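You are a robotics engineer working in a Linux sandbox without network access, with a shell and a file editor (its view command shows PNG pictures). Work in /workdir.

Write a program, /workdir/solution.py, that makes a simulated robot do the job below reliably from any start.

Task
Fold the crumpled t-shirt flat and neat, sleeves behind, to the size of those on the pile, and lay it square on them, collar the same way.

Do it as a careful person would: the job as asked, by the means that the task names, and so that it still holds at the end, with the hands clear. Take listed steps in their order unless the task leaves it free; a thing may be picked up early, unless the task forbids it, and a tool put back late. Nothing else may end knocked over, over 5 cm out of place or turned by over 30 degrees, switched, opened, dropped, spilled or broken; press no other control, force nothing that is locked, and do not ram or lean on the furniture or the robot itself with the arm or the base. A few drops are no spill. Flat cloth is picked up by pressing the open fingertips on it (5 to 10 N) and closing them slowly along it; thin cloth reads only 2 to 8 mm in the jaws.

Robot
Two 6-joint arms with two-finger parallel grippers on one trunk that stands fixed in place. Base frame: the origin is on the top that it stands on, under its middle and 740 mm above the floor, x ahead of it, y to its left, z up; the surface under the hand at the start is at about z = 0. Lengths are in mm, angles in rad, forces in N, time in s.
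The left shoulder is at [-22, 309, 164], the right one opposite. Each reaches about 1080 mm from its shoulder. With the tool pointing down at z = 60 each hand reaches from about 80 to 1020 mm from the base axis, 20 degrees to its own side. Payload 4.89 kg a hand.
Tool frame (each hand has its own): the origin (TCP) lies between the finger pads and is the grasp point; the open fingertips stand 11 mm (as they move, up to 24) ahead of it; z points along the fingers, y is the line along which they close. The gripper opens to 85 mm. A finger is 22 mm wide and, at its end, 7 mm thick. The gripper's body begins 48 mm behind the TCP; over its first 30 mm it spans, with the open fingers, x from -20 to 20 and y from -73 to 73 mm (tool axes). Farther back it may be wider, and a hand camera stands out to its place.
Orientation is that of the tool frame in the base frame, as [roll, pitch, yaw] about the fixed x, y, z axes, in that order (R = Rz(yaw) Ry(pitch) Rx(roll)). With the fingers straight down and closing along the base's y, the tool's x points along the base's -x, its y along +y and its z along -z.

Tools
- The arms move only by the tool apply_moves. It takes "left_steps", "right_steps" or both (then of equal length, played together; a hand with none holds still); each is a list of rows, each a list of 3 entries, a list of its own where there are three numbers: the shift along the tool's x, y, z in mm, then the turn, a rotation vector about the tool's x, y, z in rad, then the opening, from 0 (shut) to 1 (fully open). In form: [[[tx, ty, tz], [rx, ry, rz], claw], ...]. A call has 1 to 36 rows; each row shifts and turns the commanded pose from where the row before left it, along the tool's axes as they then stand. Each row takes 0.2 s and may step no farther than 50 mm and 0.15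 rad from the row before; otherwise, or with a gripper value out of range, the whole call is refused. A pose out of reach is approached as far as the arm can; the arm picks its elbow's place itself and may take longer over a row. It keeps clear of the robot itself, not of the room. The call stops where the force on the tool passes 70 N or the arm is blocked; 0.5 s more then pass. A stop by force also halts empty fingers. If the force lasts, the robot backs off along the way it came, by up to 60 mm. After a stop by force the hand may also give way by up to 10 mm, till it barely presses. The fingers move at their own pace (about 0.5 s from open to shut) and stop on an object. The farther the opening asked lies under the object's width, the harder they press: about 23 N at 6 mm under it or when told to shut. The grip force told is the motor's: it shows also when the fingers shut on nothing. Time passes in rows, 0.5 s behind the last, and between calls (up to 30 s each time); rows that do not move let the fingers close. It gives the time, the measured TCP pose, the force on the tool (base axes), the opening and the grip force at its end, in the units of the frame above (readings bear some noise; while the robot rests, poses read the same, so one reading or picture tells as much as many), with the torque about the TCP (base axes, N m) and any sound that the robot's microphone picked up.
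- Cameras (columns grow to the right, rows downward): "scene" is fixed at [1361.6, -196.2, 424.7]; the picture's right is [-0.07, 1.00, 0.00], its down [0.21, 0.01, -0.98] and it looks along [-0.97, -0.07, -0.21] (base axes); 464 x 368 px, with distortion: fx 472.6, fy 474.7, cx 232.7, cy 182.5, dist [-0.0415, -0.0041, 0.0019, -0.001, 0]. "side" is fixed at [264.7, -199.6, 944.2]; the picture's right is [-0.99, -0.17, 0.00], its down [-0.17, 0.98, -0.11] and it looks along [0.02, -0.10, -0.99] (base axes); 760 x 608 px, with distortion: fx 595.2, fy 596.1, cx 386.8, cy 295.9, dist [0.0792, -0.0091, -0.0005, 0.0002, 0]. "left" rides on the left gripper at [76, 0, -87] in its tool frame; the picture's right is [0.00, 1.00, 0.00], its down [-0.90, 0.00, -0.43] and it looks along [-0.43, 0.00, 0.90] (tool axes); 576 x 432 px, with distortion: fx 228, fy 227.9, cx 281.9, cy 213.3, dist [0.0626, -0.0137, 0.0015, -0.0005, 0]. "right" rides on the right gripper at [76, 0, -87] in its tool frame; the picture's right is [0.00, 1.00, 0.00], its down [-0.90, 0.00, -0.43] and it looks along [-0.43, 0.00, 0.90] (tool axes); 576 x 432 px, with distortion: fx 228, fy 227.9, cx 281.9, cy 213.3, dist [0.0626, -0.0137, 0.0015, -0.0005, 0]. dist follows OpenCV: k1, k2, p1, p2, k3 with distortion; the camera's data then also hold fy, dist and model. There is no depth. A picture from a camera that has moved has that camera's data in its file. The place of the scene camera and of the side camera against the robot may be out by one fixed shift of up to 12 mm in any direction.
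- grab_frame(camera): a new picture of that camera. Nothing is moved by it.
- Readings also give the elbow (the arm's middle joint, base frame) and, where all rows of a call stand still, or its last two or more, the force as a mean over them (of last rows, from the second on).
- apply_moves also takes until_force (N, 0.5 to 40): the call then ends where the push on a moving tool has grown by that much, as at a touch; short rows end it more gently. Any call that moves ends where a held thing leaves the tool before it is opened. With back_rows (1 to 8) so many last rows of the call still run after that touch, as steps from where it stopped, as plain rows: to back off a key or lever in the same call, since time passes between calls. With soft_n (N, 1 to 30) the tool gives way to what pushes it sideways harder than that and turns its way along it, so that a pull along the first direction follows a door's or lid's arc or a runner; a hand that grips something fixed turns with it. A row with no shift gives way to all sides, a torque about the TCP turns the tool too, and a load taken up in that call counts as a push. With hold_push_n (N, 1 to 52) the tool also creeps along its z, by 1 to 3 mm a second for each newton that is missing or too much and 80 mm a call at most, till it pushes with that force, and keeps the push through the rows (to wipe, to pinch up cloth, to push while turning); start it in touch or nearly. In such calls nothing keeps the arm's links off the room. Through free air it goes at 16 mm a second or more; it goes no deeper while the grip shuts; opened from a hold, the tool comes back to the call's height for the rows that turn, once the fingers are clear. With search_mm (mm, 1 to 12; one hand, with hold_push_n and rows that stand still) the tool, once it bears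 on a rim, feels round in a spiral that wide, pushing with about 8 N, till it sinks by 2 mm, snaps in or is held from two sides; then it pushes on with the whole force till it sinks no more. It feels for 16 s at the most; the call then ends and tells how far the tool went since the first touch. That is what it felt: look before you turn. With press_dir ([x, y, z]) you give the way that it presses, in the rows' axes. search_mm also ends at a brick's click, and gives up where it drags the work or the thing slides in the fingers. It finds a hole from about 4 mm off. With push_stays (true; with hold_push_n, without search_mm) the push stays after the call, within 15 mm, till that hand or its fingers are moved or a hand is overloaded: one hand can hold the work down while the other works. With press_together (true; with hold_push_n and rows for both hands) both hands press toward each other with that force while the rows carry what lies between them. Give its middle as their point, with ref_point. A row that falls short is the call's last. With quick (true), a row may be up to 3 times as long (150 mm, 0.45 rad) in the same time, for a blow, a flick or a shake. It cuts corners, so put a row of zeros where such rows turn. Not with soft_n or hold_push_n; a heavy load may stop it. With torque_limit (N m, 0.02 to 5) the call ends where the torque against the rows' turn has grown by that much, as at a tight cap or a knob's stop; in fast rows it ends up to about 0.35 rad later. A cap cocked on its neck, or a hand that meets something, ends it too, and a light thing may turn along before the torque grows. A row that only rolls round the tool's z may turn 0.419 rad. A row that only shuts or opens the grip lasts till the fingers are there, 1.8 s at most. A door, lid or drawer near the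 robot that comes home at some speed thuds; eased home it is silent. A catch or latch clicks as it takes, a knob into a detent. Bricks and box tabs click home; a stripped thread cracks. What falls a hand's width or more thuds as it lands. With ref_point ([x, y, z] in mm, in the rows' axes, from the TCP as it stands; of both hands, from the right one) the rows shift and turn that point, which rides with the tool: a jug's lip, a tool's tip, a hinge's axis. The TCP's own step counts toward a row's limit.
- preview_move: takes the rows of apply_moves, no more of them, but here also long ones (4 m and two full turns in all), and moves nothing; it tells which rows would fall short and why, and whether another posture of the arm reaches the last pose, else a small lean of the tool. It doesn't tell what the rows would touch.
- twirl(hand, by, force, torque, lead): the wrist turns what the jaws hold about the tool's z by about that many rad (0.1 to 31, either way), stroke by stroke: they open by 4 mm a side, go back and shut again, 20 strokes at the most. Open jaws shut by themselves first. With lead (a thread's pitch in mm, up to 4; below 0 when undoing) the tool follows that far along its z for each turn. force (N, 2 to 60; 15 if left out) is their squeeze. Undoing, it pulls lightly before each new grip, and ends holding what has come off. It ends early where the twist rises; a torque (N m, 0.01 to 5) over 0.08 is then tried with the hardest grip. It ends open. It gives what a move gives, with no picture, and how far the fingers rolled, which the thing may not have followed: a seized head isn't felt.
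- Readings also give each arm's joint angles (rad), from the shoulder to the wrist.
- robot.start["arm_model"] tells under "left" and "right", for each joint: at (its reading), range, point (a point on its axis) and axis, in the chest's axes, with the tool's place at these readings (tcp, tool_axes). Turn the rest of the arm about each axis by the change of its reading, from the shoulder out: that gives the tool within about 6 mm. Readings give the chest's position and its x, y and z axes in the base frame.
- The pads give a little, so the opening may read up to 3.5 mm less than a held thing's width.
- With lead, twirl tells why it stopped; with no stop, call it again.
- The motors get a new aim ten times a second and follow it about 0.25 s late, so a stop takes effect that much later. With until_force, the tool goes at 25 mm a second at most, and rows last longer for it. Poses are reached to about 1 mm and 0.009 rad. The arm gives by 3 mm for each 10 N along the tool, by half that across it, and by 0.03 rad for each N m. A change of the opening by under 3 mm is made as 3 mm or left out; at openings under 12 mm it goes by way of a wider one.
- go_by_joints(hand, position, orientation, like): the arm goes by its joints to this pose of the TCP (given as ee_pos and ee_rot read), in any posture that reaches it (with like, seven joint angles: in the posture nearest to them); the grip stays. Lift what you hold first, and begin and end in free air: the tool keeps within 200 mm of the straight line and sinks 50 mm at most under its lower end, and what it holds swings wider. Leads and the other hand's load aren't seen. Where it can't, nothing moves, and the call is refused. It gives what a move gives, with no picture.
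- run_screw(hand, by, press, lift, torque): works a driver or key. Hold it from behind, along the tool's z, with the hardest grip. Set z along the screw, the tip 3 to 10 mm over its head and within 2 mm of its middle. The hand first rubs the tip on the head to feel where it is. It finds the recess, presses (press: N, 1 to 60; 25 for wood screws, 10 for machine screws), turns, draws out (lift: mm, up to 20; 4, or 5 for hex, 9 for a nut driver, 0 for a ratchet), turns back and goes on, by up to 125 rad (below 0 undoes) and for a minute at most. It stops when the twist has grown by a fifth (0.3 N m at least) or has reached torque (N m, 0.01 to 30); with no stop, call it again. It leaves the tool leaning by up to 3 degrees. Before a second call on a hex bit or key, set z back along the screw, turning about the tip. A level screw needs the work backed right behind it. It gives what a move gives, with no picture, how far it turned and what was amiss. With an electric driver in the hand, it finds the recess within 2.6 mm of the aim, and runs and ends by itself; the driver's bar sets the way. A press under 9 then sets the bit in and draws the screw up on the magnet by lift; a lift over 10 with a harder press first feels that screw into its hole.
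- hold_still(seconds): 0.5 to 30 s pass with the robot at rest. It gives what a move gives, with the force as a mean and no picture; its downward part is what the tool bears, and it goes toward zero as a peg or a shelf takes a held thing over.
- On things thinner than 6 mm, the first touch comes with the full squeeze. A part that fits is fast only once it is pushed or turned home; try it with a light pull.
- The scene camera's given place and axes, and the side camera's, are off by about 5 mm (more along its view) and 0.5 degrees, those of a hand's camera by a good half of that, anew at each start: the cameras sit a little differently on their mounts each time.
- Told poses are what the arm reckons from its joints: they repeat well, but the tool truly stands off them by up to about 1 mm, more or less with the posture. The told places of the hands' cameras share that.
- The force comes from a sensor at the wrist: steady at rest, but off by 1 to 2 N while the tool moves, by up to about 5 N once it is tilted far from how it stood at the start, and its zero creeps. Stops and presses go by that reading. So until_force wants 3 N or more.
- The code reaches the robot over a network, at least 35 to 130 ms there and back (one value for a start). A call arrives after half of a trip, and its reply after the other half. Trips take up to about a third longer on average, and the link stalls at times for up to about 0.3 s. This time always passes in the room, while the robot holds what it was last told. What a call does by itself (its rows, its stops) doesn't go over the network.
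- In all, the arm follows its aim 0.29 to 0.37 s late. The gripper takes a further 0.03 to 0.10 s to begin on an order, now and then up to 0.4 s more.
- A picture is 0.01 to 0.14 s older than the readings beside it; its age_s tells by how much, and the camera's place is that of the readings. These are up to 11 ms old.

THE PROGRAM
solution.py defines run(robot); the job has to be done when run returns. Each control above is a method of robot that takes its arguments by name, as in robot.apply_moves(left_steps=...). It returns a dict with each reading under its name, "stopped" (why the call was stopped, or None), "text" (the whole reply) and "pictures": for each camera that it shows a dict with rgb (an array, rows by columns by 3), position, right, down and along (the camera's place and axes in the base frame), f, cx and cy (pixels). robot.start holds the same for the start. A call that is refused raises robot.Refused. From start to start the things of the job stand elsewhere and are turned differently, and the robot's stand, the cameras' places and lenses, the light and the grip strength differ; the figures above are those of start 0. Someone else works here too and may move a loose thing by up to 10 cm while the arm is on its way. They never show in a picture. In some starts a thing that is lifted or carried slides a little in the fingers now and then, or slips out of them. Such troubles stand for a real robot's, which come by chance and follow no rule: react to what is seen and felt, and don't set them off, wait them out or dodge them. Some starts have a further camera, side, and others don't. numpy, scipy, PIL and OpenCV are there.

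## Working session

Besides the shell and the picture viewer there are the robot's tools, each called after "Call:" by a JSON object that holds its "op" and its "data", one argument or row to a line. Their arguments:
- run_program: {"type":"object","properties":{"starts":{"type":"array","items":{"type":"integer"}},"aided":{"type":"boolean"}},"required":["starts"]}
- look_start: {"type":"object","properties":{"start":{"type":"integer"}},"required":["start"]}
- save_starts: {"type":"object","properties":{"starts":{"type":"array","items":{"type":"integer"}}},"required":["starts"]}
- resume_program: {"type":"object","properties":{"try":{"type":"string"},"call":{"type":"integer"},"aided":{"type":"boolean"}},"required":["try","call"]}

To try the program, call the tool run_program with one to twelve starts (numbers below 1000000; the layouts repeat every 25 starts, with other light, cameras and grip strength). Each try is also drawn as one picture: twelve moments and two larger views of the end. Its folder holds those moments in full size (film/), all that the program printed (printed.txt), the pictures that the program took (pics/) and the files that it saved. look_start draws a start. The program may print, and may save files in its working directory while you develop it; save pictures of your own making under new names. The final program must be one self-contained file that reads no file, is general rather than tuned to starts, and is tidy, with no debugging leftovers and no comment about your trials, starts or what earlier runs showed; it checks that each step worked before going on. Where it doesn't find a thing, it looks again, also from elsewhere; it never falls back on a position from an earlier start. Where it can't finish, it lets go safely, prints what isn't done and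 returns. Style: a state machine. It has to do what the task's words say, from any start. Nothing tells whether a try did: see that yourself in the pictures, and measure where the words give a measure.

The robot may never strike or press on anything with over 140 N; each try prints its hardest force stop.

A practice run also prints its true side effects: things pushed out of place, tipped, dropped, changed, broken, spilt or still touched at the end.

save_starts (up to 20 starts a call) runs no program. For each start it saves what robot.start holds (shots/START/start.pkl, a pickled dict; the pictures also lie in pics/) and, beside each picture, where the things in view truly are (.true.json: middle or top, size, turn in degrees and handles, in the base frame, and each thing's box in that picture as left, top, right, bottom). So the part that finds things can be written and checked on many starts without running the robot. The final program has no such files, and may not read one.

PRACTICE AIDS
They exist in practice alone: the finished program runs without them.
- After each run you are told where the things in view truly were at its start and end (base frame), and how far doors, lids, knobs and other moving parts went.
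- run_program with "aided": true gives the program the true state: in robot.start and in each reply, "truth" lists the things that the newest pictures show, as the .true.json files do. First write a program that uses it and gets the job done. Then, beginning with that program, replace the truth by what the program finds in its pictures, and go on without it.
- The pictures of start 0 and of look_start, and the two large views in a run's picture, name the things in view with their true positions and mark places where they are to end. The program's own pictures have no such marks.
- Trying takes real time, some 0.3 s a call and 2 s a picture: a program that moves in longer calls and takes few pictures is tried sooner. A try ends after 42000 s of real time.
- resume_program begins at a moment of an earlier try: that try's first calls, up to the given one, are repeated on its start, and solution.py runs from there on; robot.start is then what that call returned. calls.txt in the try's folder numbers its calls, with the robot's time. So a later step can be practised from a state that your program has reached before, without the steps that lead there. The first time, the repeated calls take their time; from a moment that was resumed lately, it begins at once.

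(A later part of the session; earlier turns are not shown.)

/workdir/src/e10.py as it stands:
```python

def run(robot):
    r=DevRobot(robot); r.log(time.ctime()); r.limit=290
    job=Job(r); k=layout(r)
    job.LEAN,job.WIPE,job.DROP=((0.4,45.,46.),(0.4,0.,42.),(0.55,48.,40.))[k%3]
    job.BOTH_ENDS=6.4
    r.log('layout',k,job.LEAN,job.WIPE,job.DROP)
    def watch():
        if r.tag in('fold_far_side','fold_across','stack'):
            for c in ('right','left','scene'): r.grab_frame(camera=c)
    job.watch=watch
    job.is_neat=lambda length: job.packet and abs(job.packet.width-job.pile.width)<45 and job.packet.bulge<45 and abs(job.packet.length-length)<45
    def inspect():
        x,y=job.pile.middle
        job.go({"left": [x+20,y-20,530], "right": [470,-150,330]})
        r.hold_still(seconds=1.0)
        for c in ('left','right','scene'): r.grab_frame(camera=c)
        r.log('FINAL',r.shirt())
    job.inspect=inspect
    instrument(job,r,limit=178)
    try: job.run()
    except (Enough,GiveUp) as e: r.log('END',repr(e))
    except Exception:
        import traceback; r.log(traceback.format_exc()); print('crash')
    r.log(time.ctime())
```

```bash
cd /workdir; ls; wc -l src/core.py src/see.py src/job.py src/dev.py src/e10.py; cat src/job.py
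```

```text
pics
runs
shots
solution.py
src
start0
tools
view
  352 src/core.py
  281 src/see.py
  497 src/job.py
   97 src/dev.py
   25 src/e10.py
 1252 total


# ---------------------------------------------------------------- the job

class GiveUp(Exception):
    """The job cannot be finished."""


class Job:
    """A state machine: each state does one step, checks it and returns the next state.

    The shirt is hung from two grips and dragged over the table's edge, till it lies on its face with the collar to
    the right and the near side folded in. Then the far side is turned in, the hem is laid on the shoulders, and the
    packet is hung by that end and laid on the pile the other way up."""
    LOOKOUT = {"left": (300, -80, 560), "right": (330, -580, 560)}
    ASIDE = {"left": (420, 300, 450), "right": (430, -620, 330)}
    ROPE = {"left": [(440, -200, 860), (430, -145, 760), (330, 70, 510), (315, 80, 420)],
            "right": [(440, -190, 880), (435, -245, 790), (400, -470, 550), (400, -480, 460)]}
    BY_ROPE = {"left": (380, 40, 500), "right": (380, -470, 500)}
    OPENING, PRESS, CORNER = 0.42, 7.0, (224.0, 648.0)
    TWO_LAYERS, FOUR_LAYERS, BOTH_ENDS = 2.55, 4.6, 7.3
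    EDGE_IN, SIDE_IN = 21.0, 17.0
    BOTH_HALVES, HEM_AT, GAP, RIDGE = 643.0, 55.0, 43.0, 33.0
    DROP, WIPE, LEAN = 46.0, 45.0, 0.4
    MOST_STEPS = 60

    def __init__(self, robot):
        self.rig = Rig(robot)
        self.left, self.right = self.rig["left"], self.rig["right"]
        self.edge = self.pile_patch = self.pile = self.pile_top = None
        self.sight = self.lay = self.packet = None
        self.grips = self.poses = self.points = self.span = self.held = self.line = self.half_span = None
        self.face_up, self.missed = None, []

    def run(self, state=None):
        state = state or self.find_pile
        for _ in range(self.MOST_STEPS):
            try:
                state = state()
            except Stopped:
                state = self.recover
            if state is None:
                return
        raise GiveUp("it took too many attempts")

    # ---- looking

    def go(self, places, yaw=0.0):
        """Lifts empty hands and takes them to places, by a way round where they would meet."""
        paths = {}
        for hand, place in places.items():
            arm = self.rig[hand]
            here = arm.pose[:3]
            clear = np.r_[here[:2] + 0.3 * (np.array(place[:2]) - here[:2]), max(here[2], 200)]
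            lifted = arm.at(here + 75 * UP, prefer=arm.pose[4:])
            paths[hand] = [lifted, lifted, arm.at(clear), arm.at(place, yaw)] if here[2] < 180 else [arm.at(place, yaw)]
        plans = [paths]
        if len(paths) == 2:
            first = {hand: path[:-2] for hand, path in paths.items()}
            wide = {hand: first[hand] + [self.outward(hand), path[-1]] for hand, path in paths.items()}
            plans += [wide] + [{**paths, hand: wide[hand]} for hand in HANDS]
            plans += [{**wide, hand: (first[hand] or [self.rig[hand].pose]) * 2 + paths[hand]} for hand in HANDS]
        self.rig.move(self.roomiest(plans), pace=95)

    def outward(self, hand):
        arm = self.rig[hand]
        return arm.at([max(arm.pose[0], 380), arm.pose[1] + 90 * arm.side, max(arm.pose[2], 200)])

    def roomiest(self, plans):
        rooms = []
        for plan in plans:
            rooms.append(self.rig.room(plan))
            if rooms[-1] > 35:
                break
        return plans[int(np.argmax(rooms))]

    def views(self, places):
        self.go(places)
        return [self.rig.picture(hand) for hand in places]

    def folded_patches(self, plan):
        """The blue patches that look like a folded shirt, the squarest first."""
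        found = []
        for patch in patches(plan.blue & (plan.xy[..., 0] < self.edge + 25), 60000):
            sides = cv2.minAreaRect(rim(patch))[1]
            found.append((patch.sum() / (sides[0] * sides[1]), max(sides) / min(sides), patch))
        return [patch for fill, aspect, patch in sorted(found, key=lambda f: -f[0]) if fill > 0.86 and aspect < 1.7]

    def see_shirt(self, views, z, between=(-math.inf, math.inf), may_hang=True):
        """What lies on the table beside the pile, taken to be at some height."""
        plan = Plan(views, z)
        was = plan.xy[self.pile_patch > 0].mean(0)
        for patch in self.folded_patches(plan):
            if dist(plan.xy[patch > 0].mean(0), was) < 150 and abs(patch.sum() / self.pile_patch.sum() - 1) < 0.12:
                self.pile_patch = patch
        beyond = plan.xy[..., 0] - self.edge
        on_table = (beyond < -16) | ((beyond < 6) & ((plan.blue > 0) | (plan.colour[..., 1] > 0.78)))
        known = plan.seen & (on_table if may_hang else beyond < 25) & (cv2.dilate(self.pile_patch, disc(6)) == 0)
        known &= (plan.xy[..., 1] > between[0]) & (plan.xy[..., 1] < between[1])
        found = patches(plan.blue & known, 3000)
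        return Sight(plan, found[0], known.astype(np.uint8)) if found else None

    def see_packet(self, views, z, along, right_of=math.inf):
        self.sight = self.see_shirt(views, z, (-math.inf, right_of), may_hang=False)
        self.packet = self.sight and Packet(self.sight, along)
        return self.packet

    def measure_pile(self):
        """Feels for the pile's height and takes its outline from above."""
        middle = Plan([]).xy[self.pile_patch > 0].mean(0)
        if self.pile_top is None:
            spot = middle + [40, -30]
            self.go({"left": [*spot, 130]})
            try:
                self.rig.move({"left": [self.left.at([*spot, 100]), self.left.at([*spot, 20])]}, pace=[48, 10], until_force=3.0)
            except Stopped:
                pass
            self.pile_top = self.left.position[2] - 11
        plan = Plan(self.views({"left": [middle[0] + 20, middle[1] - 20, 530]}), 0.4 * self.pile_top)
        found = [patch for patch in self.folded_patches(plan) if dist(plan.xy[patch > 0].mean(0), middle) < 150]
        if found:
            self.pile = Packet(Sight(plan, found[0], plan.seen.astype(np.uint8)))
        return bool(found)

    # ---- handling

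    def pinch_pose(self, hand, place, yaw, z=30.0):
        return self.rig[hand].at([*place, z], yaw, along=direction(yaw))

    def tip_pose(self, hand, place, inward):
        pose = self.pinch_pose(hand, place, wrap(inward + 1.0, math.pi) - 1.0)
        return pose if self.rig[hand].can_roll(pose) else self.pinch_pose(hand, place, pose[3] + math.pi * -np.sign(pose[3]))

    def approach(self, poses):
        """The ways down to some poses: straight, or in low from farther out where the arms would meet."""
        def ways(entry, lift):
            return {hand: [self.rig[hand].at(entry(pose), pose[3], prefer=pose[4:]), pose + [0, 0, lift, 0, 0, 0], pose]
                    for hand, pose in poses.items()}
        return self.roomiest([ways(lambda pose: pose[:3] + [0, 0, 130], 24), ways(lambda pose: [max(pose[0], 340), pose[1], 110], 50),
                              ways(lambda pose: pose[:3] + [90, 60, 100], 40)])

    def pinch(self, poses, least=TWO_LAYERS, opening=OPENING):
        """Presses the open fingertips on the cloth and shuts them along it, again where they catch too little."""
        hands = list(poses)
        self.rig.move(self.approach(poses), pace=[95, 55, 12], opening=opening)
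        for attempt in range(3):
            if attempt:
                opening += 0.06
                paths = {}
                for hand in hands:
                    pose = self.rig[hand].pose
                    deeper = np.r_[self.sight.inward(pose[:2], self.sight.depth(pose[:2])[0] + 6)[0], pose[2:]]
                    paths[hand] = [place + [0, 0, lift, 0, 0, 0] for place, lift in ((pose, 1), (pose, 2), (pose, 25), (deeper, 25), (deeper, 3))]
                self.rig.move(paths, pace=25, opening=opening)
            self.rig.fingers(hands, [opening] * 3 + [*np.linspace(opening, 0, round(opening / 0.09) + 1)], hold_push_n=self.PRESS + attempt)
            hands = [hand for hand in hands if self.rig[hand].width < least]
            if not hands:
                break
        missed = [pose for hand, pose in poses.items() if not self.rig[hand].holding]
        self.missed = self.missed + missed if missed else []
        if missed:
            self.let_go(poses)
        return not missed

    def let_go(self, hands=HANDS):
        self.watch()
        self.rig.fingers(hands, [self.OPENING])

    def watch(self):
        pass

    def sweep(self, pairs, pace):
        self.rig.move(dict(zip(HANDS, zip(*pairs))), pace=pace)

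    def lengthwise(self, left, right):
        """Poses for hands that hold the shirt along the table's edge."""
        return [arm.at(place, -QUARTER, along=(1, 0)) for arm, place in ((self.left, left), (self.right, right))]

    def crosswise(self, frame, a, z, lean=0.0):
        """Poses for hands that hold the two corners of one end, on a line across some axes."""
        along = wrap(heading(frame.along) - 2.0) + 2.0
        return [arm.at([*frame.world([a, way * self.half_span])[0], z], along + roll, frame.along if lean else frame.across, lean * frame.along)
                for arm, way, roll in ((self.left, 1, -3 * QUARTER), (self.right, -1, -QUARTER))]

    def pinch_corners(self, spots, least, opening=OPENING):
        left, right = self.packet.frame.world(spots)
        self.line, self.half_span = Frame((left + right) / 2, (left - right)[::-1] * [-1, 1]), dist(left, right) / 2
        caught = self.pinch(dict(zip(HANDS, self.crosswise(self.line, 0, 30))), least, opening)
        self.half_span = dist(self.left.pose, self.right.pose) / 2 + 3
        return caught

    def stretch(self, most):
        """Draws the hands apart until the cloth between them is taut."""
        for _ in range(7):
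            left, right = self.left.pose[:3], self.right.pose[:3]
            tension, span = (self.right.force - self.left.force)[:2] @ unit((left - right)[:2]) / 2, dist(left, right)
            if 3.3 < tension < 11 or (tension < 11 and span > most - 5):
                return
            step = np.array([0, -18 if tension >= 11 else min(24 if tension < 2.3 else 13, (most - span) / 2), 0])
            self.sweep([self.lengthwise(left + step, right - step)], 48)

    # ---- choosing grips

    def can_pinch(self, hand, pose):
        """Whether a hand reaches a place on the table with both fingertips level, and has not missed there."""
        lean = pose[4:]
        return (pose[0] < self.edge - 18 and dist(pose, (0, 0)) > 170 and (pose[1] > -400 if hand == "left" else pose[1] < 160)
                and np.linalg.norm(lean) < 0.62 and abs(lean @ direction(pose[3] + QUARTER)) < 0.1
                and self.rig[hand].can_roll(pose) and all(dist(pose, place) > 15 for place in self.missed))

    def grips_at(self, side, points):
        return [grip for grip in (self.lay.grip(np.array([side * u, v])) for u, v in points) if grip]

    def shoulder_grips(self, side, acrosses):
        return self.grips_at(side, [(u, Outline.top(u) + self.EDGE_IN) for u in acrosses])

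    def choose_side(self):
        """Picks the best pinches on one shoulder and on the hem below it: on the line of the fold, if it lies open."""
        lay, fold, pairs = self.lay, self.pile.width / 2 + 3, []
        for side in (1, -1):
            if self.left.holding:
                corner = np.multiply(self.CORNER, (side, 1))
                hems = [Grip(corner, self.left.pose[:2], None, 0.0)] if dist(lay.ends()[0], corner) < 85 else []
            else:
                hems = self.grips_at(side, [(u, Outline.LENGTH - self.EDGE_IN) for u in (fold, fold - 22, fold - 50, 180, 200, 216)])
            near = 0 if self.face_up is None or side == lay.far_side() else 12 if self.face_up else 100
            for top in self.shoulder_grips(side, (fold, fold - 22, fold - 40, 175, 205, 230)):
                pairs += [((top.cost + hem.cost) * (1.0 if self.left.holding else 0.2) + near
                           + 0.6 * (abs(abs(top.point[0]) - fold) + abs(abs(hem.point[0]) - fold)), hem, top) for hem in hems]
        for _, hem, top in sorted(pairs, key=lambda pair: pair[0]):
            self.grips = hem, top
            self.poses = {hand: self.pinch_pose(hand, grip.place, np.clip(wrap(lay.way(grip) - QUARTER), -1.5, 1.5) - QUARTER)
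                          for hand, grip in zip(HANDS, self.grips) if grip.half is not None}
            if all(self.can_pinch(*entry) for entry in self.poses.items()) and self.rig.room(self.approach(self.poses)) > 25:
                return True
        return False

    def choose_shoulder(self):
        """Picks the end of a shoulder for the right hand: hung from there, a corner of the hem is the lowest part."""
        grips = [grip for side in (1, -1) for grip in self.shoulder_grips(side, (230, 205, 260, 175, 300, 143))]
        for grip in sorted(grips, key=lambda grip: grip.cost + 0.3 * abs(abs(grip.point[0]) - 230) + 0.1 * grip.place[1]):
            self.points = np.array([np.multiply(self.CORNER, (-np.sign(grip.point[0]), 1)), grip.point])
            self.poses = {"right": self.tip_pose("right", grip.place, self.lay.way(grip, self.points[0] - grip.point))}
            if self.can_pinch("right", self.poses["right"]):
                return True
        return False

    def choose_tip(self):
        """Picks what sticks out most of a shirt whose parts cannot be told."""
        sight, self.points = self.sight, None
        for hand in HANDS:
            for place in sight.rim[np.argsort(-np.linalg.norm(sight.rim - sight.middle, axis=1))][::12]:
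                self.poses = {hand: self.tip_pose(hand, *sight.inward(place, 19 if self.lay else 26))}
                if self.can_pinch(hand, self.poses[hand]):
                    return
        raise GiveUp("the shirt lies out of reach")

    # ---- states: from a heap to a flat shirt

    def find_pile(self):
        for places in (self.LOOKOUT, {"left": (380, 200, 560), "right": (330, -760, 560)}):
            plan = Plan(self.views(places), 0.0)
            self.edge = plan.front_edge()
            found = self.folded_patches(plan)
            if found:
                self.pile_patch = found[0]
                break
        else:
            raise GiveUp("the pile was not found")
        if plan.xy[self.pile_patch > 0].mean(0)[1] < 100 or self.edge > 640:
            raise GiveUp("the pile or the table's free edge lies where both hands cannot work")
        return self.survey if self.measure_pile() else self.find_pile

    def survey(self):
        """Looks at the shirt and decides what to do with it."""
        held, self.held = self.held, None
        expected, self.face_up = self.face_up, None
        free = {hand: place for hand, place in self.LOOKOUT.items() if not self.rig[hand].holding}
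        self.sight = self.see_shirt(self.views(free), 4.0 if held else 20.0)
        if self.sight is None and len(free) == 2:
            self.sight = self.see_shirt(self.views({"left": (200, 0, 560), "right": (250, -780, 560)}), 20.0)
            if self.sight is None:
                raise GiveUp("the shirt is not on the table")
        self.lay = lay = Lay(self.sight, *held) if held and self.sight else None
        if self.left.holding:
            if lay and lay.misfit < 0.55 and self.choose_side():
                return self.take_side
            self.let_go(["left"])
            self.held = held and (held[0], None)
            return self.survey
        if lay and lay.lies_lengthwise():
            self.face_up = lay.shows_front() or bool(expected)
            if expected is False and not self.face_up and np.abs(lay.creases() - self.pile.width / 2).max() < 24 and len(self.missed) < 2:
                return self.fold_far_side
            if self.choose_side():
                return self.take_side
        self.face_up = None
        if not (lay and lay.misfit < 0.62 and self.choose_shoulder()):
            self.choose_tip()
        return self.draw_out

    def look_again(self):
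        """After a pinch that missed, the shirt still lies as it was laid."""
        self.held = self.lay and (self.lay.crease.world(self.lay.held), self.lay.points)
        return self.survey

    def draw_out(self):
        """Takes the shirt by one hand."""
        (hand, pose), = self.poses.items()
        self.go({**self.ASIDE, hand: [*pose[:2], 300]}, pose[3] / 2)
        return self.lay_rope if self.pinch(self.poses, 2.0) else self.look_again

    def holder(self):
        """The hand that holds the shirt, and the other."""
        return (self.left, self.right) if self.left.holding else (self.right, self.left)

    def lay_rope(self):
        """Hangs the shirt from one hand and lowers its tail, the part farthest from the grip, on the table."""
        arm, other = self.holder()
        high, *way = self.ROPE[arm.name]
        aside = other.at(self.ASIDE[other.name])
        self.rig.move({arm.name: [arm.at([*(arm.pose[:2] + high[:2]) / 2, max(arm.pose[2], 380)]), arm.at(high, -QUARTER)],
                       other.name: [aside]}, pace=80)
        self.rig.move({arm.name: [arm.at(place) for place in way], other.name: [aside, other.at(self.BY_ROPE[other.name], 0.0)]}, pace=60)
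        return self.take_tail

    def take_tail(self):
        """Pinches that tail with the other hand."""
        arm, other = self.holder()
        head = arm.pose
        self.sight = sight = self.see_shirt([self.rig.picture(other.name)], 10.0, sorted(head[1] + other.side * np.array([20, 700])))
        if sight is None:
            self.let_go()
            return self.survey
        place, inward = sight.inward(sight.rim[np.argmax(np.linalg.norm(sight.rim - head[:2], axis=1))], 17)
        if not self.pinch({other.name: self.tip_pose(other.name, np.minimum(place, (self.edge - 18, math.inf)), inward)}, 2.0):
            return self.recover
        self.span = min(dist(place, head) + head[2] - 100, 660), 800
        return self.spread

    def take_side(self):
        """Pinches the hem and a shoulder on one side of the shirt."""
        hem, top = self.grips
        turns_over = self.face_up is not None and top.point[0] * self.lay.far_side() > 0
        if not self.pinch(self.poses):
            self.face_up = self.face_up or None
            return self.look_again
        length, apart = dist(top.point, hem.point), dist(top.place, hem.place)
        self.span = (apart + 12, apart + 30) if abs(length - apart) < 25 and hem.half is not None else (length - 15, length + 58)
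        self.points = np.array([hem.point, top.point])
        self.face_up = not self.face_up if turns_over else self.face_up or None
        return self.spread

    def near_line(self, span):
        """Where the hands let go: the far side's line of fold is to end on the table, the cloth clear of the arm's foot."""
        left, xs = -100.0, np.full(2, 172.0)
        if self.face_up is False:
            left, xs = -130.0, np.array([204.0, 138.0])
        elif self.points is not None:
            xs = np.clip(self.edge - 14 - np.abs(self.points[:, 0]) - self.pile.width / 2, 138, 200)
            xs += max(0, 152 - xs.mean())
        return Frame((xs[0], left), (xs[0] - xs[1], span))

    def spread(self):
        """Hangs the shirt from both hands beyond the table's edge, and drags it back over the edge to lie flat."""
        span, most = self.span
        beyond = self.edge + 85
        hung = [np.array([beyond - 30, -350 + way * span / 2, 570]) for way in (1, -1)]
        rise = [arm.at([*(0.75 * arm.pose[:2] + 0.25 * place[:2]), max(arm.pose[2], 260)], 0.75 * arm.pose[3] - 0.25 * QUARTER)
                for arm, place in zip((self.left, self.right), hung)]
        self.sweep([rise, self.lengthwise(*hung)], 75)
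        self.stretch(most)
        span = dist(self.left.pose, self.right.pose)
        line = self.near_line(span)
        ends = line.world([(0, 0), (4 - span, 0)])
        outside = [np.array([beyond, line.world([0, beyond - 300])[0, 1] - back]) for back in (0, span)]
        self.sweep([self.lengthwise(*([*place, 490] for place in outside)),
                    self.lengthwise(*([*(place - [20, 0]), 70] for place in outside)),
                    self.lengthwise(*([*(end + 90 * line.across), 44] for end in ends)),
                    self.lengthwise(*([*(end + 20 * line.across), 38] for end in ends)),
                    self.lengthwise(*([*end, 37] for end in ends))], [70, 70, 42 if self.face_up is False else 52, 24, 10])
        slantwise = self.points is not None and self.points[:, 0].prod() < 0
        self.let_go(["right"] if slantwise else HANDS)
        self.held = ends, self.points
        return self.survey

    # ---- states: folding

    def fold_far_side(self):
        """The shirt lies on its face with the near side folded in: turns the far side and its sleeve over."""
        lay, side, crease = self.lay, self.lay.far_side(), self.lay.crease
        corners = (lay.locate(np.array([side * u, Outline.LENGTH - self.EDGE_IN]))[0] for u in range(220, 150, -4))
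        sleeves = (lay.locate(np.array([side * u, Outline.top(u) + 30]))[0] for u in range(310, 200, -7))
        places = [next((place for place in row if place[0] < self.edge - 18), None) for row in (corners, sleeves)]
        if any(place is None for place in places) or not self.pinch(
                {hand: self.pinch_pose(hand, place, heading(-crease.along)) for hand, place in zip(HANDS, places)}):
            self.face_up = None if any(place is None for place in places) else False
            return self.look_again
        width = self.pile.width - 2 + 0.4 * (lay.creases()[1] - self.pile.width / 2)
        paths = {}
        for arm in (self.left, self.right):
            end = crease.world(crease.local(arm.pose[:2]) * [1, -1] + [7 * arm.side, 2 * width + 22])[0]
            back = arm.pose[:2] - end
            paths[arm.name] = [arm.at([*(end + back * (1 + math.cos(t)) / 2), 38 + 0.42 * np.linalg.norm(back) * math.sin(t)],
                                      prefer=unit(back) * 0.45 * t / math.pi) for t in np.linspace(0, math.pi, 6)[1:]]
        self.rig.move(paths, pace=35)
        self.let_go()
        self.face_up = None
        return self.take_hem

    def take_hem(self):
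        """Checks the long strip that the shirt now is, and pinches the two corners of its hem."""
        strip = self.see_packet(self.views(self.LOOKOUT), 8.0, self.lay.crease.along)
        if not self.is_neat(Outline.LENGTH + 8):
            return self.survey
        if not self.pinch_corners(strip.corners(strip.length, self.SIDE_IN) - [self.EDGE_IN, 0], self.FOUR_LAYERS):
            return self.take_hem
        return self.fold_across

    def is_neat(self, length):
        packet = self.packet
        return packet and abs(packet.width - self.pile.width) < 22 and packet.bulge < 22 and abs(packet.length - length) < 24

    def fold_across(self):
        """Draws the strip to the middle of the table, its collar trailing, and lays the hem back on the shoulders."""
        turn = Frame((self.edge - 155, 170), (0, 1))
        self.sweep([self.crosswise(Frame(self.line.origin + [25, 0], self.line.along), 15, 110), self.crosswise(turn, -250, 260),
                    self.crosswise(turn, 0, 300), self.crosswise(turn, -130, 310)], [30, 40, 40, 35])
        upper = self.see_packet([self.rig.picture(hand) for hand in HANDS], 8.0, turn.along, right_of=-110)
        collar = upper.frame if upper and upper.width else Frame(turn.world([-470, -40])[0], turn.along)
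        axis = Frame(collar.origin, collar.along + unit(turn.origin - collar.origin))
        length = (self.BOTH_HALVES + self.HEM_AT) / 2
        radius = length - self.HEM_AT - self.EDGE_IN
        arc = [(t, radius * (1 - 0.08 * math.sin(2 * t))) for t in np.linspace(0, QUARTER, 7)[1:]]
        self.sweep([self.crosswise(axis, length - r * math.sin(t), 42 + r * math.cos(t)) for t, r in arc], [35] * 5 + [24])
        self.let_go()
        self.line = axis
        return self.take_packet

    def take_packet(self):
        """Checks the packet that the shirt now is, and pinches its shoulders and the hem that lies on them."""
        middle = self.line.world([self.pile.length / 2, 0])[0]
        self.go({"left": [*middle, 450], "right": self.ASIDE["right"]})
        self.measure_pile()
        packet = self.see_packet(self.views({"left": [middle[0] + 20, middle[1], 530]}), 10.0, self.line.along)
        if not self.is_neat(self.pile.length):
            return self.survey
        spots = packet.corners(0, self.SIDE_IN) + [self.GAP / 2 + 3, 0]
        self.below_collar = float(spots[:, 0].mean())
        if not self.pinch_corners(spots, self.BOTH_ENDS, self.GAP / 85):
            return self.take_packet
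        return self.stack

    def stack(self):
        """Hangs the packet over the pile's far end and lays it down, face up and the collar last."""
        pile, line, top = self.pile, self.line, self.pile_top
        over = Frame(pile.frame.origin, -pile.frame.along)
        hang = self.packet.length - self.below_collar
        fold, high = (pile.length + self.packet.length) / 2, top + hang + 8
        goal = fold - hang + self.RIDGE
        between = Frame((line.world([200, 0])[0] + over.world([-fold, 0])[0]) / 2, line.along + over.along)
        self.sweep([self.crosswise(line, 25, 130), self.crosswise(line, 110, 270), self.crosswise(line, 220, high + 45),
                    self.crosswise(between, 0, high + 45), self.crosswise(over, -fold, high + 40),
                    self.crosswise(over, -fold - 25, high + 25)], [30, 40, 40, 35, 35, 12])
        self.watch()
        way = ((fold + 25, high, 0), (fold - 25, high - 25, 0), (fold - 80, high - 70, 0), (goal + 45, top + 80, 0.2), (goal, top + self.DROP, self.LEAN))
        self.sweep([self.crosswise(over, -a, z, lean) for a, z, lean in way], [15, 20, 25, 28, 14])
        self.watch()
        self.rig.fingers(HANDS, [0.25])
        if self.WIPE:
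            self.sweep([self.crosswise(over, self.WIPE - goal, top + self.DROP, 0.6)], 12)
        self.watch()
        return self.inspect

    def inspect(self):
        middle = self.pile.middle
        self.go({"left": [middle[0] + 20, middle[1] - 20, 530], "right": [470, -150, 330]})
        self.rig.picture("left")
        return None

    def recover(self):
        """After a slip or a stop: a hand that still holds the shirt draws it out anew."""
        self.held = self.face_up = None
        if clearance(self.left.limbs(), self.right.limbs()) < 15:
            self.let_go()
            self.rig.move({hand: [arm.at(arm.pose[:3] + [0, 80 * arm.side, 0], prefer=arm.pose[4:])] for hand, arm in self.rig.arm.items()})
        arm, other = self.holder()
        self.let_go([other.name])
        if not arm.holding or len(self.missed) > 1:
            self.let_go()
            return self.survey
        if arm is self.left or self.points is None:
            self.points = None
        else:
            self.points[0] = np.multiply(self.CORNER, (-np.sign(self.points[1, 0]), 1))
        self.go({other.name: self.ASIDE[other.name]})
        return self.lay_rope
```

```bash
cd /workdir; cat src/core.py
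```

```text
import math
from collections import namedtuple

import cv2
import numpy as np
from scipy.spatial.transform import Rotation

HANDS = ("left", "right")
QUARTER = math.pi / 2
UP = np.array([0.0, 0.0, 1.0])


# ---------------------------------------------------------------- geometry

def unit(v):
    v = np.asarray(v, float)
    return v / max(np.linalg.norm(v), 1e-9)


def dist(a, b):
    return float(np.linalg.norm(np.asarray(a, float)[:2] - np.asarray(b, float)[:2]))


def heading(v):
    return math.atan2(v[1], v[0])


def direction(angle):
    return np.array([math.cos(angle), math.sin(angle)])


def wrap(angle, period=2 * math.pi):
    return (angle + period / 2) % period - period / 2


def tool_axes(pose):
    """A pose is x, y, z, yaw and the lean (x, y) of the fingers out of straight down."""
    lean = Rotation.from_rotvec([pose[5], -pose[4], 0.0])
    return (lean * Rotation.from_euler("z", pose[3])).as_matrix() @ np.diag([-1.0, 1.0, -1.0])


def pose_of(position, axes, near_yaw):
    z = axes[:, 2]
    lean = unit(z[:2]) * math.acos(np.clip(-z[2], -1, 1))
    upright = Rotation.from_rotvec([-lean[1], lean[0], 0.0]).as_matrix() @ axes
    yaw = near_yaw + wrap(heading(-upright[:, 0]) - near_yaw)
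    return np.r_[position, yaw, lean]


def clearance(limbs, others):
    """The smallest gap between two sets of capsules."""
    (a, ra), (b, rb) = ((np.concatenate([np.linspace(p, q, 9) for p, q, _ in group]),
                         np.repeat([radius for _, _, radius in group], 9)) for group in (limbs, others))
    return float((np.linalg.norm(a[:, None] - b, axis=2) - ra[:, None] - rb).min())


# ---------------------------------------------------------------- the robot

class Stopped(Exception):
    """A move ended early: the cloth slipped out, or an arm met something."""


class Arm:
    """The build of one arm, its readings, and the pose and opening that it was last told."""
    UPPER, FORE, LINK, OFFSET, WRIST = 425.0, 392.0, 100.0, 133.0, 242.0
    NEAREST, SPAN, BACK = 280.0, 790.0, -160.0
    LEANS = np.array([(x, y) for x in range(-36, 37) for y in range(-36, 37) if math.hypot(x, y) <= 36]) * 0.04

    def __init__(self, name, start):
        self.name = name
        self.base = np.array(start["arm_model"][name]["point"][0]) + start["chest position"]
        self.side = np.sign(self.base[1])
        self.opening, self.holding = 1.0, False
        self.read(start)
        self.pose = pose_of(self.position, self.turn, 0.0)

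    def read(self, reply):
        self.position = np.array(reply[self.name + "_ee_pos"], float)
        self.turn = Rotation.from_euler("xyz", reply[self.name + "_ee_rot"]).as_matrix()
        self.force = np.array(reply[self.name + "_contact_force"], float)
        self.width = reply[self.name + "_width"]

    def plane(self, wrist):
        """The heading of the arm's plane, and how far along it a wrist place lies."""
        x, y = wrist[..., 0] - self.base[0], wrist[..., 1] - self.base[1]
        radius = np.maximum(np.hypot(x, y), self.OFFSET + 1)
        return np.arctan2(y, x) + self.side * np.arcsin(self.OFFSET / radius), np.sqrt(radius ** 2 - self.OFFSET ** 2)

    def rise(self, far, high):
        """The upper arm's slope that brings the forearm's end so far out and up."""
        span = np.hypot(far, high)
        bend = (self.UPPER ** 2 + span ** 2 - self.FORE ** 2) / (2 * self.UPPER * span)
        return np.arctan2(high, far) + np.arccos(np.clip(bend, -1, 1))

    def limbs(self, pose=None):
        """The arm as capsules (end, end, radius), as it stands or at a pose."""
        tcp, (x, y, z) = (self.position, self.turn.T) if pose is None else (pose[:3], tool_axes(pose).T)
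        base, wrist = self.base, tcp - self.WRIST * z
        ahead = np.r_[direction(self.plane(wrist)[0]), 0]
        out = self.side * np.cross(ahead, UP)
        link = self.side * unit(np.cross(out, z))
        knee = wrist - self.OFFSET * out - self.LINK * link
        rise = self.rise((knee - base) @ ahead, knee[2] - base[2])
        elbow = base + self.UPPER * (math.cos(rise) * ahead + math.sin(rise) * UP)
        return [(base * [1, 1, 0], base + 20 * UP, 78), (base, base + 163 * out, 68),
                (base + 138 * out, elbow + 138 * out, 60), (elbow + 163 * out, elbow + 7 * out, 68),
                (elbow + 7 * out, knee + 7 * out, 50), (knee - 13 * out, knee + self.OFFSET * out, 52),
                (wrist - 120 * link, wrist, 52), (wrist - 25 * z, tcp - 90 * z, 52),
                (tcp - 90 * z + 76 * x, tcp - 90 * z, 30), (tcp - 60 * z - 45 * y, tcp - 60 * z + 45 * y, 32),
                (tcp - 60 * z, tcp + 10 * z, 15 + self.width / 2)]

    def reaches(self, place, leans, slack=0.0):
        """For each lean of the tool, whether the arm gets to the place clear of its own base."""
        angle = np.maximum(np.linalg.norm(leans, axis=-1), 1e-6)
        z = np.stack([leans[..., 0] * np.sin(angle) / angle, leans[..., 1] * np.sin(angle) / angle, -np.cos(angle)], -1)
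        wrist = np.asarray(place, float) - self.WRIST * z
        plane, far = self.plane(wrist)
        ahead = z[..., 0] * np.cos(plane) + z[..., 1] * np.sin(plane)
        outward = np.arctan2(ahead, -z[..., 2])
        knee = far - self.LINK * np.cos(outward), wrist[..., 2] - self.base[2] - self.LINK * np.sin(outward)
        elbow = self.base[0] + self.UPPER * np.cos(self.rise(*knee)) * np.cos(plane) + np.minimum(163 * self.side * np.sin(plane), -25)
        nearest = self.NEAREST - np.interp(place[2], [300, 600], [0, 90])
        return ((np.hypot(far, self.OFFSET) > nearest - slack) & (np.hypot(*knee) < self.SPAN + slack)
                & (elbow > self.BACK - slack) & (np.hypot(ahead, z[..., 2]) > 0.45))

    def lean_for(self, place, along=None, prefer=(0.0, 0.0), slack=0.0):
        """The lean nearest to the preferred one, best along a given line, that reaches a place."""
        prefer = np.asarray(prefer, float)
        if self.reaches(place, prefer, slack):
            return prefer
        leans = self.LEANS[self.reaches(place, self.LEANS, slack)]
        if not len(leans):
            return unit(np.asarray(place[:2]) - self.base[:2]) * 1.2
        cost = np.linalg.norm(leans - prefer, axis=1)
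        if along is not None:
            cost += 2.5 * np.abs((leans - prefer) @ [-along[1], along[0]])
        return leans[np.argmin(cost)]

    def at(self, place, yaw=None, along=None, prefer=(0.0, 0.0)):
        return np.r_[place, self.pose[3] if yaw is None else yaw, self.lean_for(place, along, prefer)]

    def can_roll(self, pose):
        return abs(self.plane(pose[:3] - self.WRIST * tool_axes(pose)[:, 2])[0] - pose[3]) < 2.85

    def way(self, begin, end, count):
        """Evenly spaced poses from one to another, leaning where the straight way is out of reach."""
        poses = np.linspace(begin, end, count + 1)
        knots = np.linspace(begin, end, 7)
        if not all(self.reaches(knot[:3], knot[4:], 15.0) for knot in knots[1:-1]):
            for knot in knots[1:-1]:
                knot[4:] = self.lean_for(knot[:3], prefer=knot[4:], slack=5.0)
            for axis in (4, 5):
                poses[:, axis] = np.interp(np.linspace(0, 6, count + 1), range(7), knots[:, axis])
        return poses


class Rig:
    """Both arms: straight moves, the fingers and the hands' cameras."""

    def __init__(self, robot):
        self.robot = robot
        self.arm = {hand: Arm(hand, robot.start) for hand in HANDS}

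    def __getitem__(self, hand):
        return self.arm[hand]

    def play(self, rows, **options):
        """Runs one call; returns why it failed, if it did."""
        holders = [arm for arm in self.arm.values() if arm.holding and arm.opening == 0]
        reply = self.robot.apply_moves(**{hand + "_steps": r for hand, r in rows.items()}, **options)
        for arm in self.arm.values():
            arm.read(reply)
            arm.holding = arm.opening == 0 and arm.width > 1.15
        return reply["stopped"] or (None if all(arm.holding for arm in holders) else "the cloth slipped out")

    def resync(self, hands, always=False):
        for hand in hands:
            arm = self.arm[hand]
            if Rotation.from_matrix(arm.turn.T @ tool_axes(arm.pose)).magnitude() > 0.06:
                arm.pose = pose_of(arm.position, arm.turn, arm.pose[3])
            elif always or np.linalg.norm(arm.position - arm.pose[:3]) > 9:
                arm.pose = np.r_[arm.position, arm.pose[3:]]

    def tracks(self, paths, paces):
        """The poses of each row, the hands keeping step from one pose of their paths to the next."""
        track = {hand: [self.arm[hand].pose] for hand in paths}
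        most = 0.27 if max(paces) > 50 else 0.12
        for k, pace in enumerate(paces):
            ends = {hand: np.asarray(path[min(k, len(path) - 1)], float) for hand, path in paths.items()}
            least = max(np.linalg.norm((end - track[hand][-1])[:3]) / pace for hand, end in ends.items())
            for count in range(max(math.ceil(least), 1), 99):
                legs = {hand: self.arm[hand].way(track[hand][-1], end, count) for hand, end in ends.items()}
                steps = np.concatenate([np.diff(leg, axis=0) for leg in legs.values()])
                if np.hypot(steps[:, 3], np.linalg.norm(steps[:, 4:], axis=1)).max() < most:
                    break
            for hand, leg in legs.items():
                track[hand] += list(leg[1:])
        return track

    def room(self, paths):
        """The least gap between the two arms on their way through these poses."""
        track = self.tracks(paths, [60.0] * max(len(path) for path in paths.values()))
        count = len(next(iter(track.values())))
        limbs = [[arm.limbs(pose) for pose in track[hand][1:]] if hand in track else [arm.limbs()] * (count - 1)
                 for hand, arm in self.arm.items()]
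        return min(map(clearance, *limbs))

    def move(self, paths, pace=48.0, opening=None, **options):
        """Moves the hands together through their poses, at so many mm a row."""
        paces = np.broadcast_to(pace, max(len(path) for path in paths.values()))
        track, rows = self.tracks(paths, paces), {}
        for hand, poses in track.items():
            if opening is not None:
                self.arm[hand].opening = opening
            axes = [tool_axes(pose) for pose in poses]
            rows[hand] = [[(axes[i].T @ (poses[i + 1] - poses[i])[:3]).tolist(),
                           Rotation.from_matrix(axes[i].T @ axes[i + 1]).as_rotvec().tolist(), self.arm[hand].opening]
                          for i in range(len(poses) - 1)]
        if max(paces) > 50:
            options["quick"] = True
        for first in range(0, len(next(iter(rows.values()))), 36):
            stopped = self.play({hand: r[first:first + 36] for hand, r in rows.items()}, **options)
            for hand in paths:
                arm, poses = self.arm[hand], track[hand][first:first + 37]
                arm.pose = min(poses, key=lambda p: np.linalg.norm(p[:3] - arm.position)) if stopped else poses[-1]
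            self.resync(paths, always=bool(stopped))
            if stopped:
                raise Stopped(stopped)

    def fingers(self, hands, openings, **options):
        for hand in hands:
            self.arm[hand].opening = openings[-1]
        rows = [[[0, 0, 0], [0, 0, 0], float(opening)] for opening in openings]
        self.play({hand: rows for hand in hands}, **options)
        self.resync(hands, always=bool(options))

    def picture(self, camera):
        return View(self.robot.grab_frame(camera=camera)["pictures"][camera], camera, self.arm)


# ---------------------------------------------------------------- pictures

class View:
    """One picture of a hand's camera, with what of it is hidden by the robot."""

    def __init__(self, picture, camera, arms):
        self.rgb = np.asarray(picture["rgb"])
        self.place = np.array(picture["position"], float)
        self.axes = np.array([picture[k] for k in ("right", "down", "along")], float)
        self.focal = np.array([picture["f"], picture.get("fy", picture["f"])], float)
        self.centre = np.array([picture["cx"], picture["cy"]], float)
        self.lens = list(picture.get("dist", [0.0] * 5))
        self.clear = np.ones(self.rgb.shape[:2], np.uint8)
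        for hand, arm in arms.items():
            self.hide(arm.limbs()[:5] if hand == camera else arm.limbs())
        tips = arms[camera].position + 27 * arms[camera].turn[:, 2] + 14 * arms[camera].turn[:, 0]
        self.clear[int(self.project(tips)[1]):] = 0

    def hide(self, limbs):
        circle = np.array([direction(a) for a in np.linspace(0, 2 * math.pi, 12, endpoint=False)])
        for a, b, radius in limbs:
            for ball in np.linspace(a, b, int(np.linalg.norm(b - a) / 25) + 2):
                ray = ball - self.place
                far = np.linalg.norm(ray)
                if far < 1.1 * radius:
                    continue
                side = unit(np.cross(ray, self.axes[0] + 0.01))
                ring = ball + circle @ [side, np.cross(unit(ray), side)] * radius / math.sqrt(1 - (radius / far) ** 2)
                u, v, ok = self.project(ring)
                if ok.sum() >= 3:
                    cv2.fillConvexPoly(self.clear, cv2.convexHull(np.c_[u, v][ok].astype(np.int32)), 0)

    def project(self, points):
        local = (np.asarray(points, np.float32) - self.place.astype(np.float32)) @ self.axes.T.astype(np.float32)
        depth = np.maximum(local[..., 2], 1.0)
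        x, y = local[..., 0] / depth, local[..., 1] / depth
        r2 = np.minimum(x * x + y * y, 4.0)
        k1, k2, p1, p2, k3 = self.lens
        gain = 1 + r2 * (k1 + r2 * (k2 + r2 * k3))
        u = (x * gain + 2 * p1 * x * y + p2 * (r2 + 2 * x * x)) * float(self.focal[0]) + float(self.centre[0])
        v = (y * gain + 2 * p2 * x * y + p1 * (r2 + 2 * y * y)) * float(self.focal[1]) + float(self.centre[1])
        return u, v, (local[..., 2] > 1) & (x * x + y * y < 36)


class Plan:
    """Pictures laid together as seen from straight above, at one height; colours are relative to the table's."""
    LOW, HIGH, CELL, WORK = np.array([-100.0, -1020.0]), (800.0, 620.0), 2.0, 530.0

    def __init__(self, views, z=4.0):
        xs, ys = (np.arange(a, b, self.CELL, dtype=np.float32) for a, b in zip(self.LOW, self.HIGH))
        grid = np.stack(np.broadcast_arrays(xs[:, None], ys[None, :], np.float32(z)), -1)
        self.xy = grid[..., :2]
        best = np.zeros(grid.shape[:2], np.float32)
        self.colour = np.zeros(grid.shape, np.float32)
        for view in views:
            u, v, ok = view.project(grid)
            u, v = np.where(ok, u, -9).astype(np.float32), v.astype(np.float32)
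            seen = cv2.remap(view.clear, u, v, cv2.INTER_NEAREST) > 0
            seen &= (u > 2) & (v > 2) & (u < view.rgb.shape[1] - 3) & (v < view.rgb.shape[0] - 3)
            near = seen & (grid[..., 0] < self.WORK)
            if near.sum() < 500:
                continue
            colour = cv2.remap(cv2.GaussianBlur(view.rgb.astype(np.float32), (0, 0), 0.6) + 6, u, v, cv2.INTER_LINEAR)
            samples = colour[near][::7]
            colour /= np.median(samples[samples.sum(1) >= np.percentile(samples.sum(1), 75)], axis=0)
            ray = grid - view.place.astype(np.float32)
            worth = seen * np.abs(ray[..., 2]) * 1e6 / np.einsum("ijk,ijk->ij", ray, ray) ** 1.5
            better = worth > best
            best[better], self.colour[better] = worth[better], colour[better]
        self.seen = best > 0
        self.tint = np.log((self.colour[..., 2] + 1e-3) / (self.colour[..., 0] + 1e-3))
        self.blue = cv2.morphologyEx((self.tint > 0.5).astype(np.uint8), cv2.MORPH_OPEN, disc(1))
        sharp, soft = (cv2.GaussianBlur(self.colour.mean(2), (0, 0), size) + 1e-3 for size in (0.6, 3.0))
        self.grain = np.clip(sharp / soft - 1, -0.025, 0.025)

    def places(self, pixels):
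        return self.LOW + np.asarray(pixels, float).reshape(-1, 2)[:, ::-1] * self.CELL

    def pixels(self, places):
        return np.round((np.asarray(places, float).reshape(-1, 2) - self.LOW)[:, ::-1] / self.CELL).astype(np.int32)

    def sample(self, image, places):
        columns, rows = np.clip(self.pixels(places), 0, np.array(image.shape[1::-1]) - 1).T
        return image[rows, columns]

    def front_edge(self):
        """How far ahead the table ends: where the ground darkens most, in the median over its width."""
        light, ground = self.colour[..., 1], self.seen & (cv2.dilate(self.blue, disc(4)) == 0) & (self.xy[..., 0] > 300)
        fall = np.where(ground[:-6] & ground[6:], light[:-6] - light[6:], 0)
        columns = fall.max(0) > 0.15
        return float(np.median(self.xy[fall.argmax(0)[columns] + 3, 0, 0])) if columns.any() else math.inf


def disc(radius):
    return cv2.getStructuringElement(cv2.MORPH_ELLIPSE, (2 * radius + 1, 2 * radius + 1))


def signed_distance(inside):
    """The distance to a mask's border in cells, below zero within it."""
    within, without = (cv2.distanceTransform(m.astype(np.uint8), cv2.DIST_L2, 5) for m in (inside > 0, inside == 0))
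    return np.where(inside > 0, 0.5 - within, without - 0.5).astype(np.float32)


def patches(mask, least):
    """The mask's connected parts with their holes filled, the largest first."""
    contours = cv2.findContours(mask.astype(np.uint8), cv2.RETR_EXTERNAL, cv2.CHAIN_APPROX_NONE)[0]
    contours = sorted((c for c in contours if cv2.contourArea(c) * Plan.CELL ** 2 > least), key=cv2.contourArea)
    return [cv2.fillPoly(np.zeros(mask.shape, np.uint8), [c], 1) for c in contours[::-1]]


def rim(mask):
    return max(cv2.findContours(mask, cv2.RETR_EXTERNAL, cv2.CHAIN_APPROX_NONE)[0], key=len)[:, 0]
```

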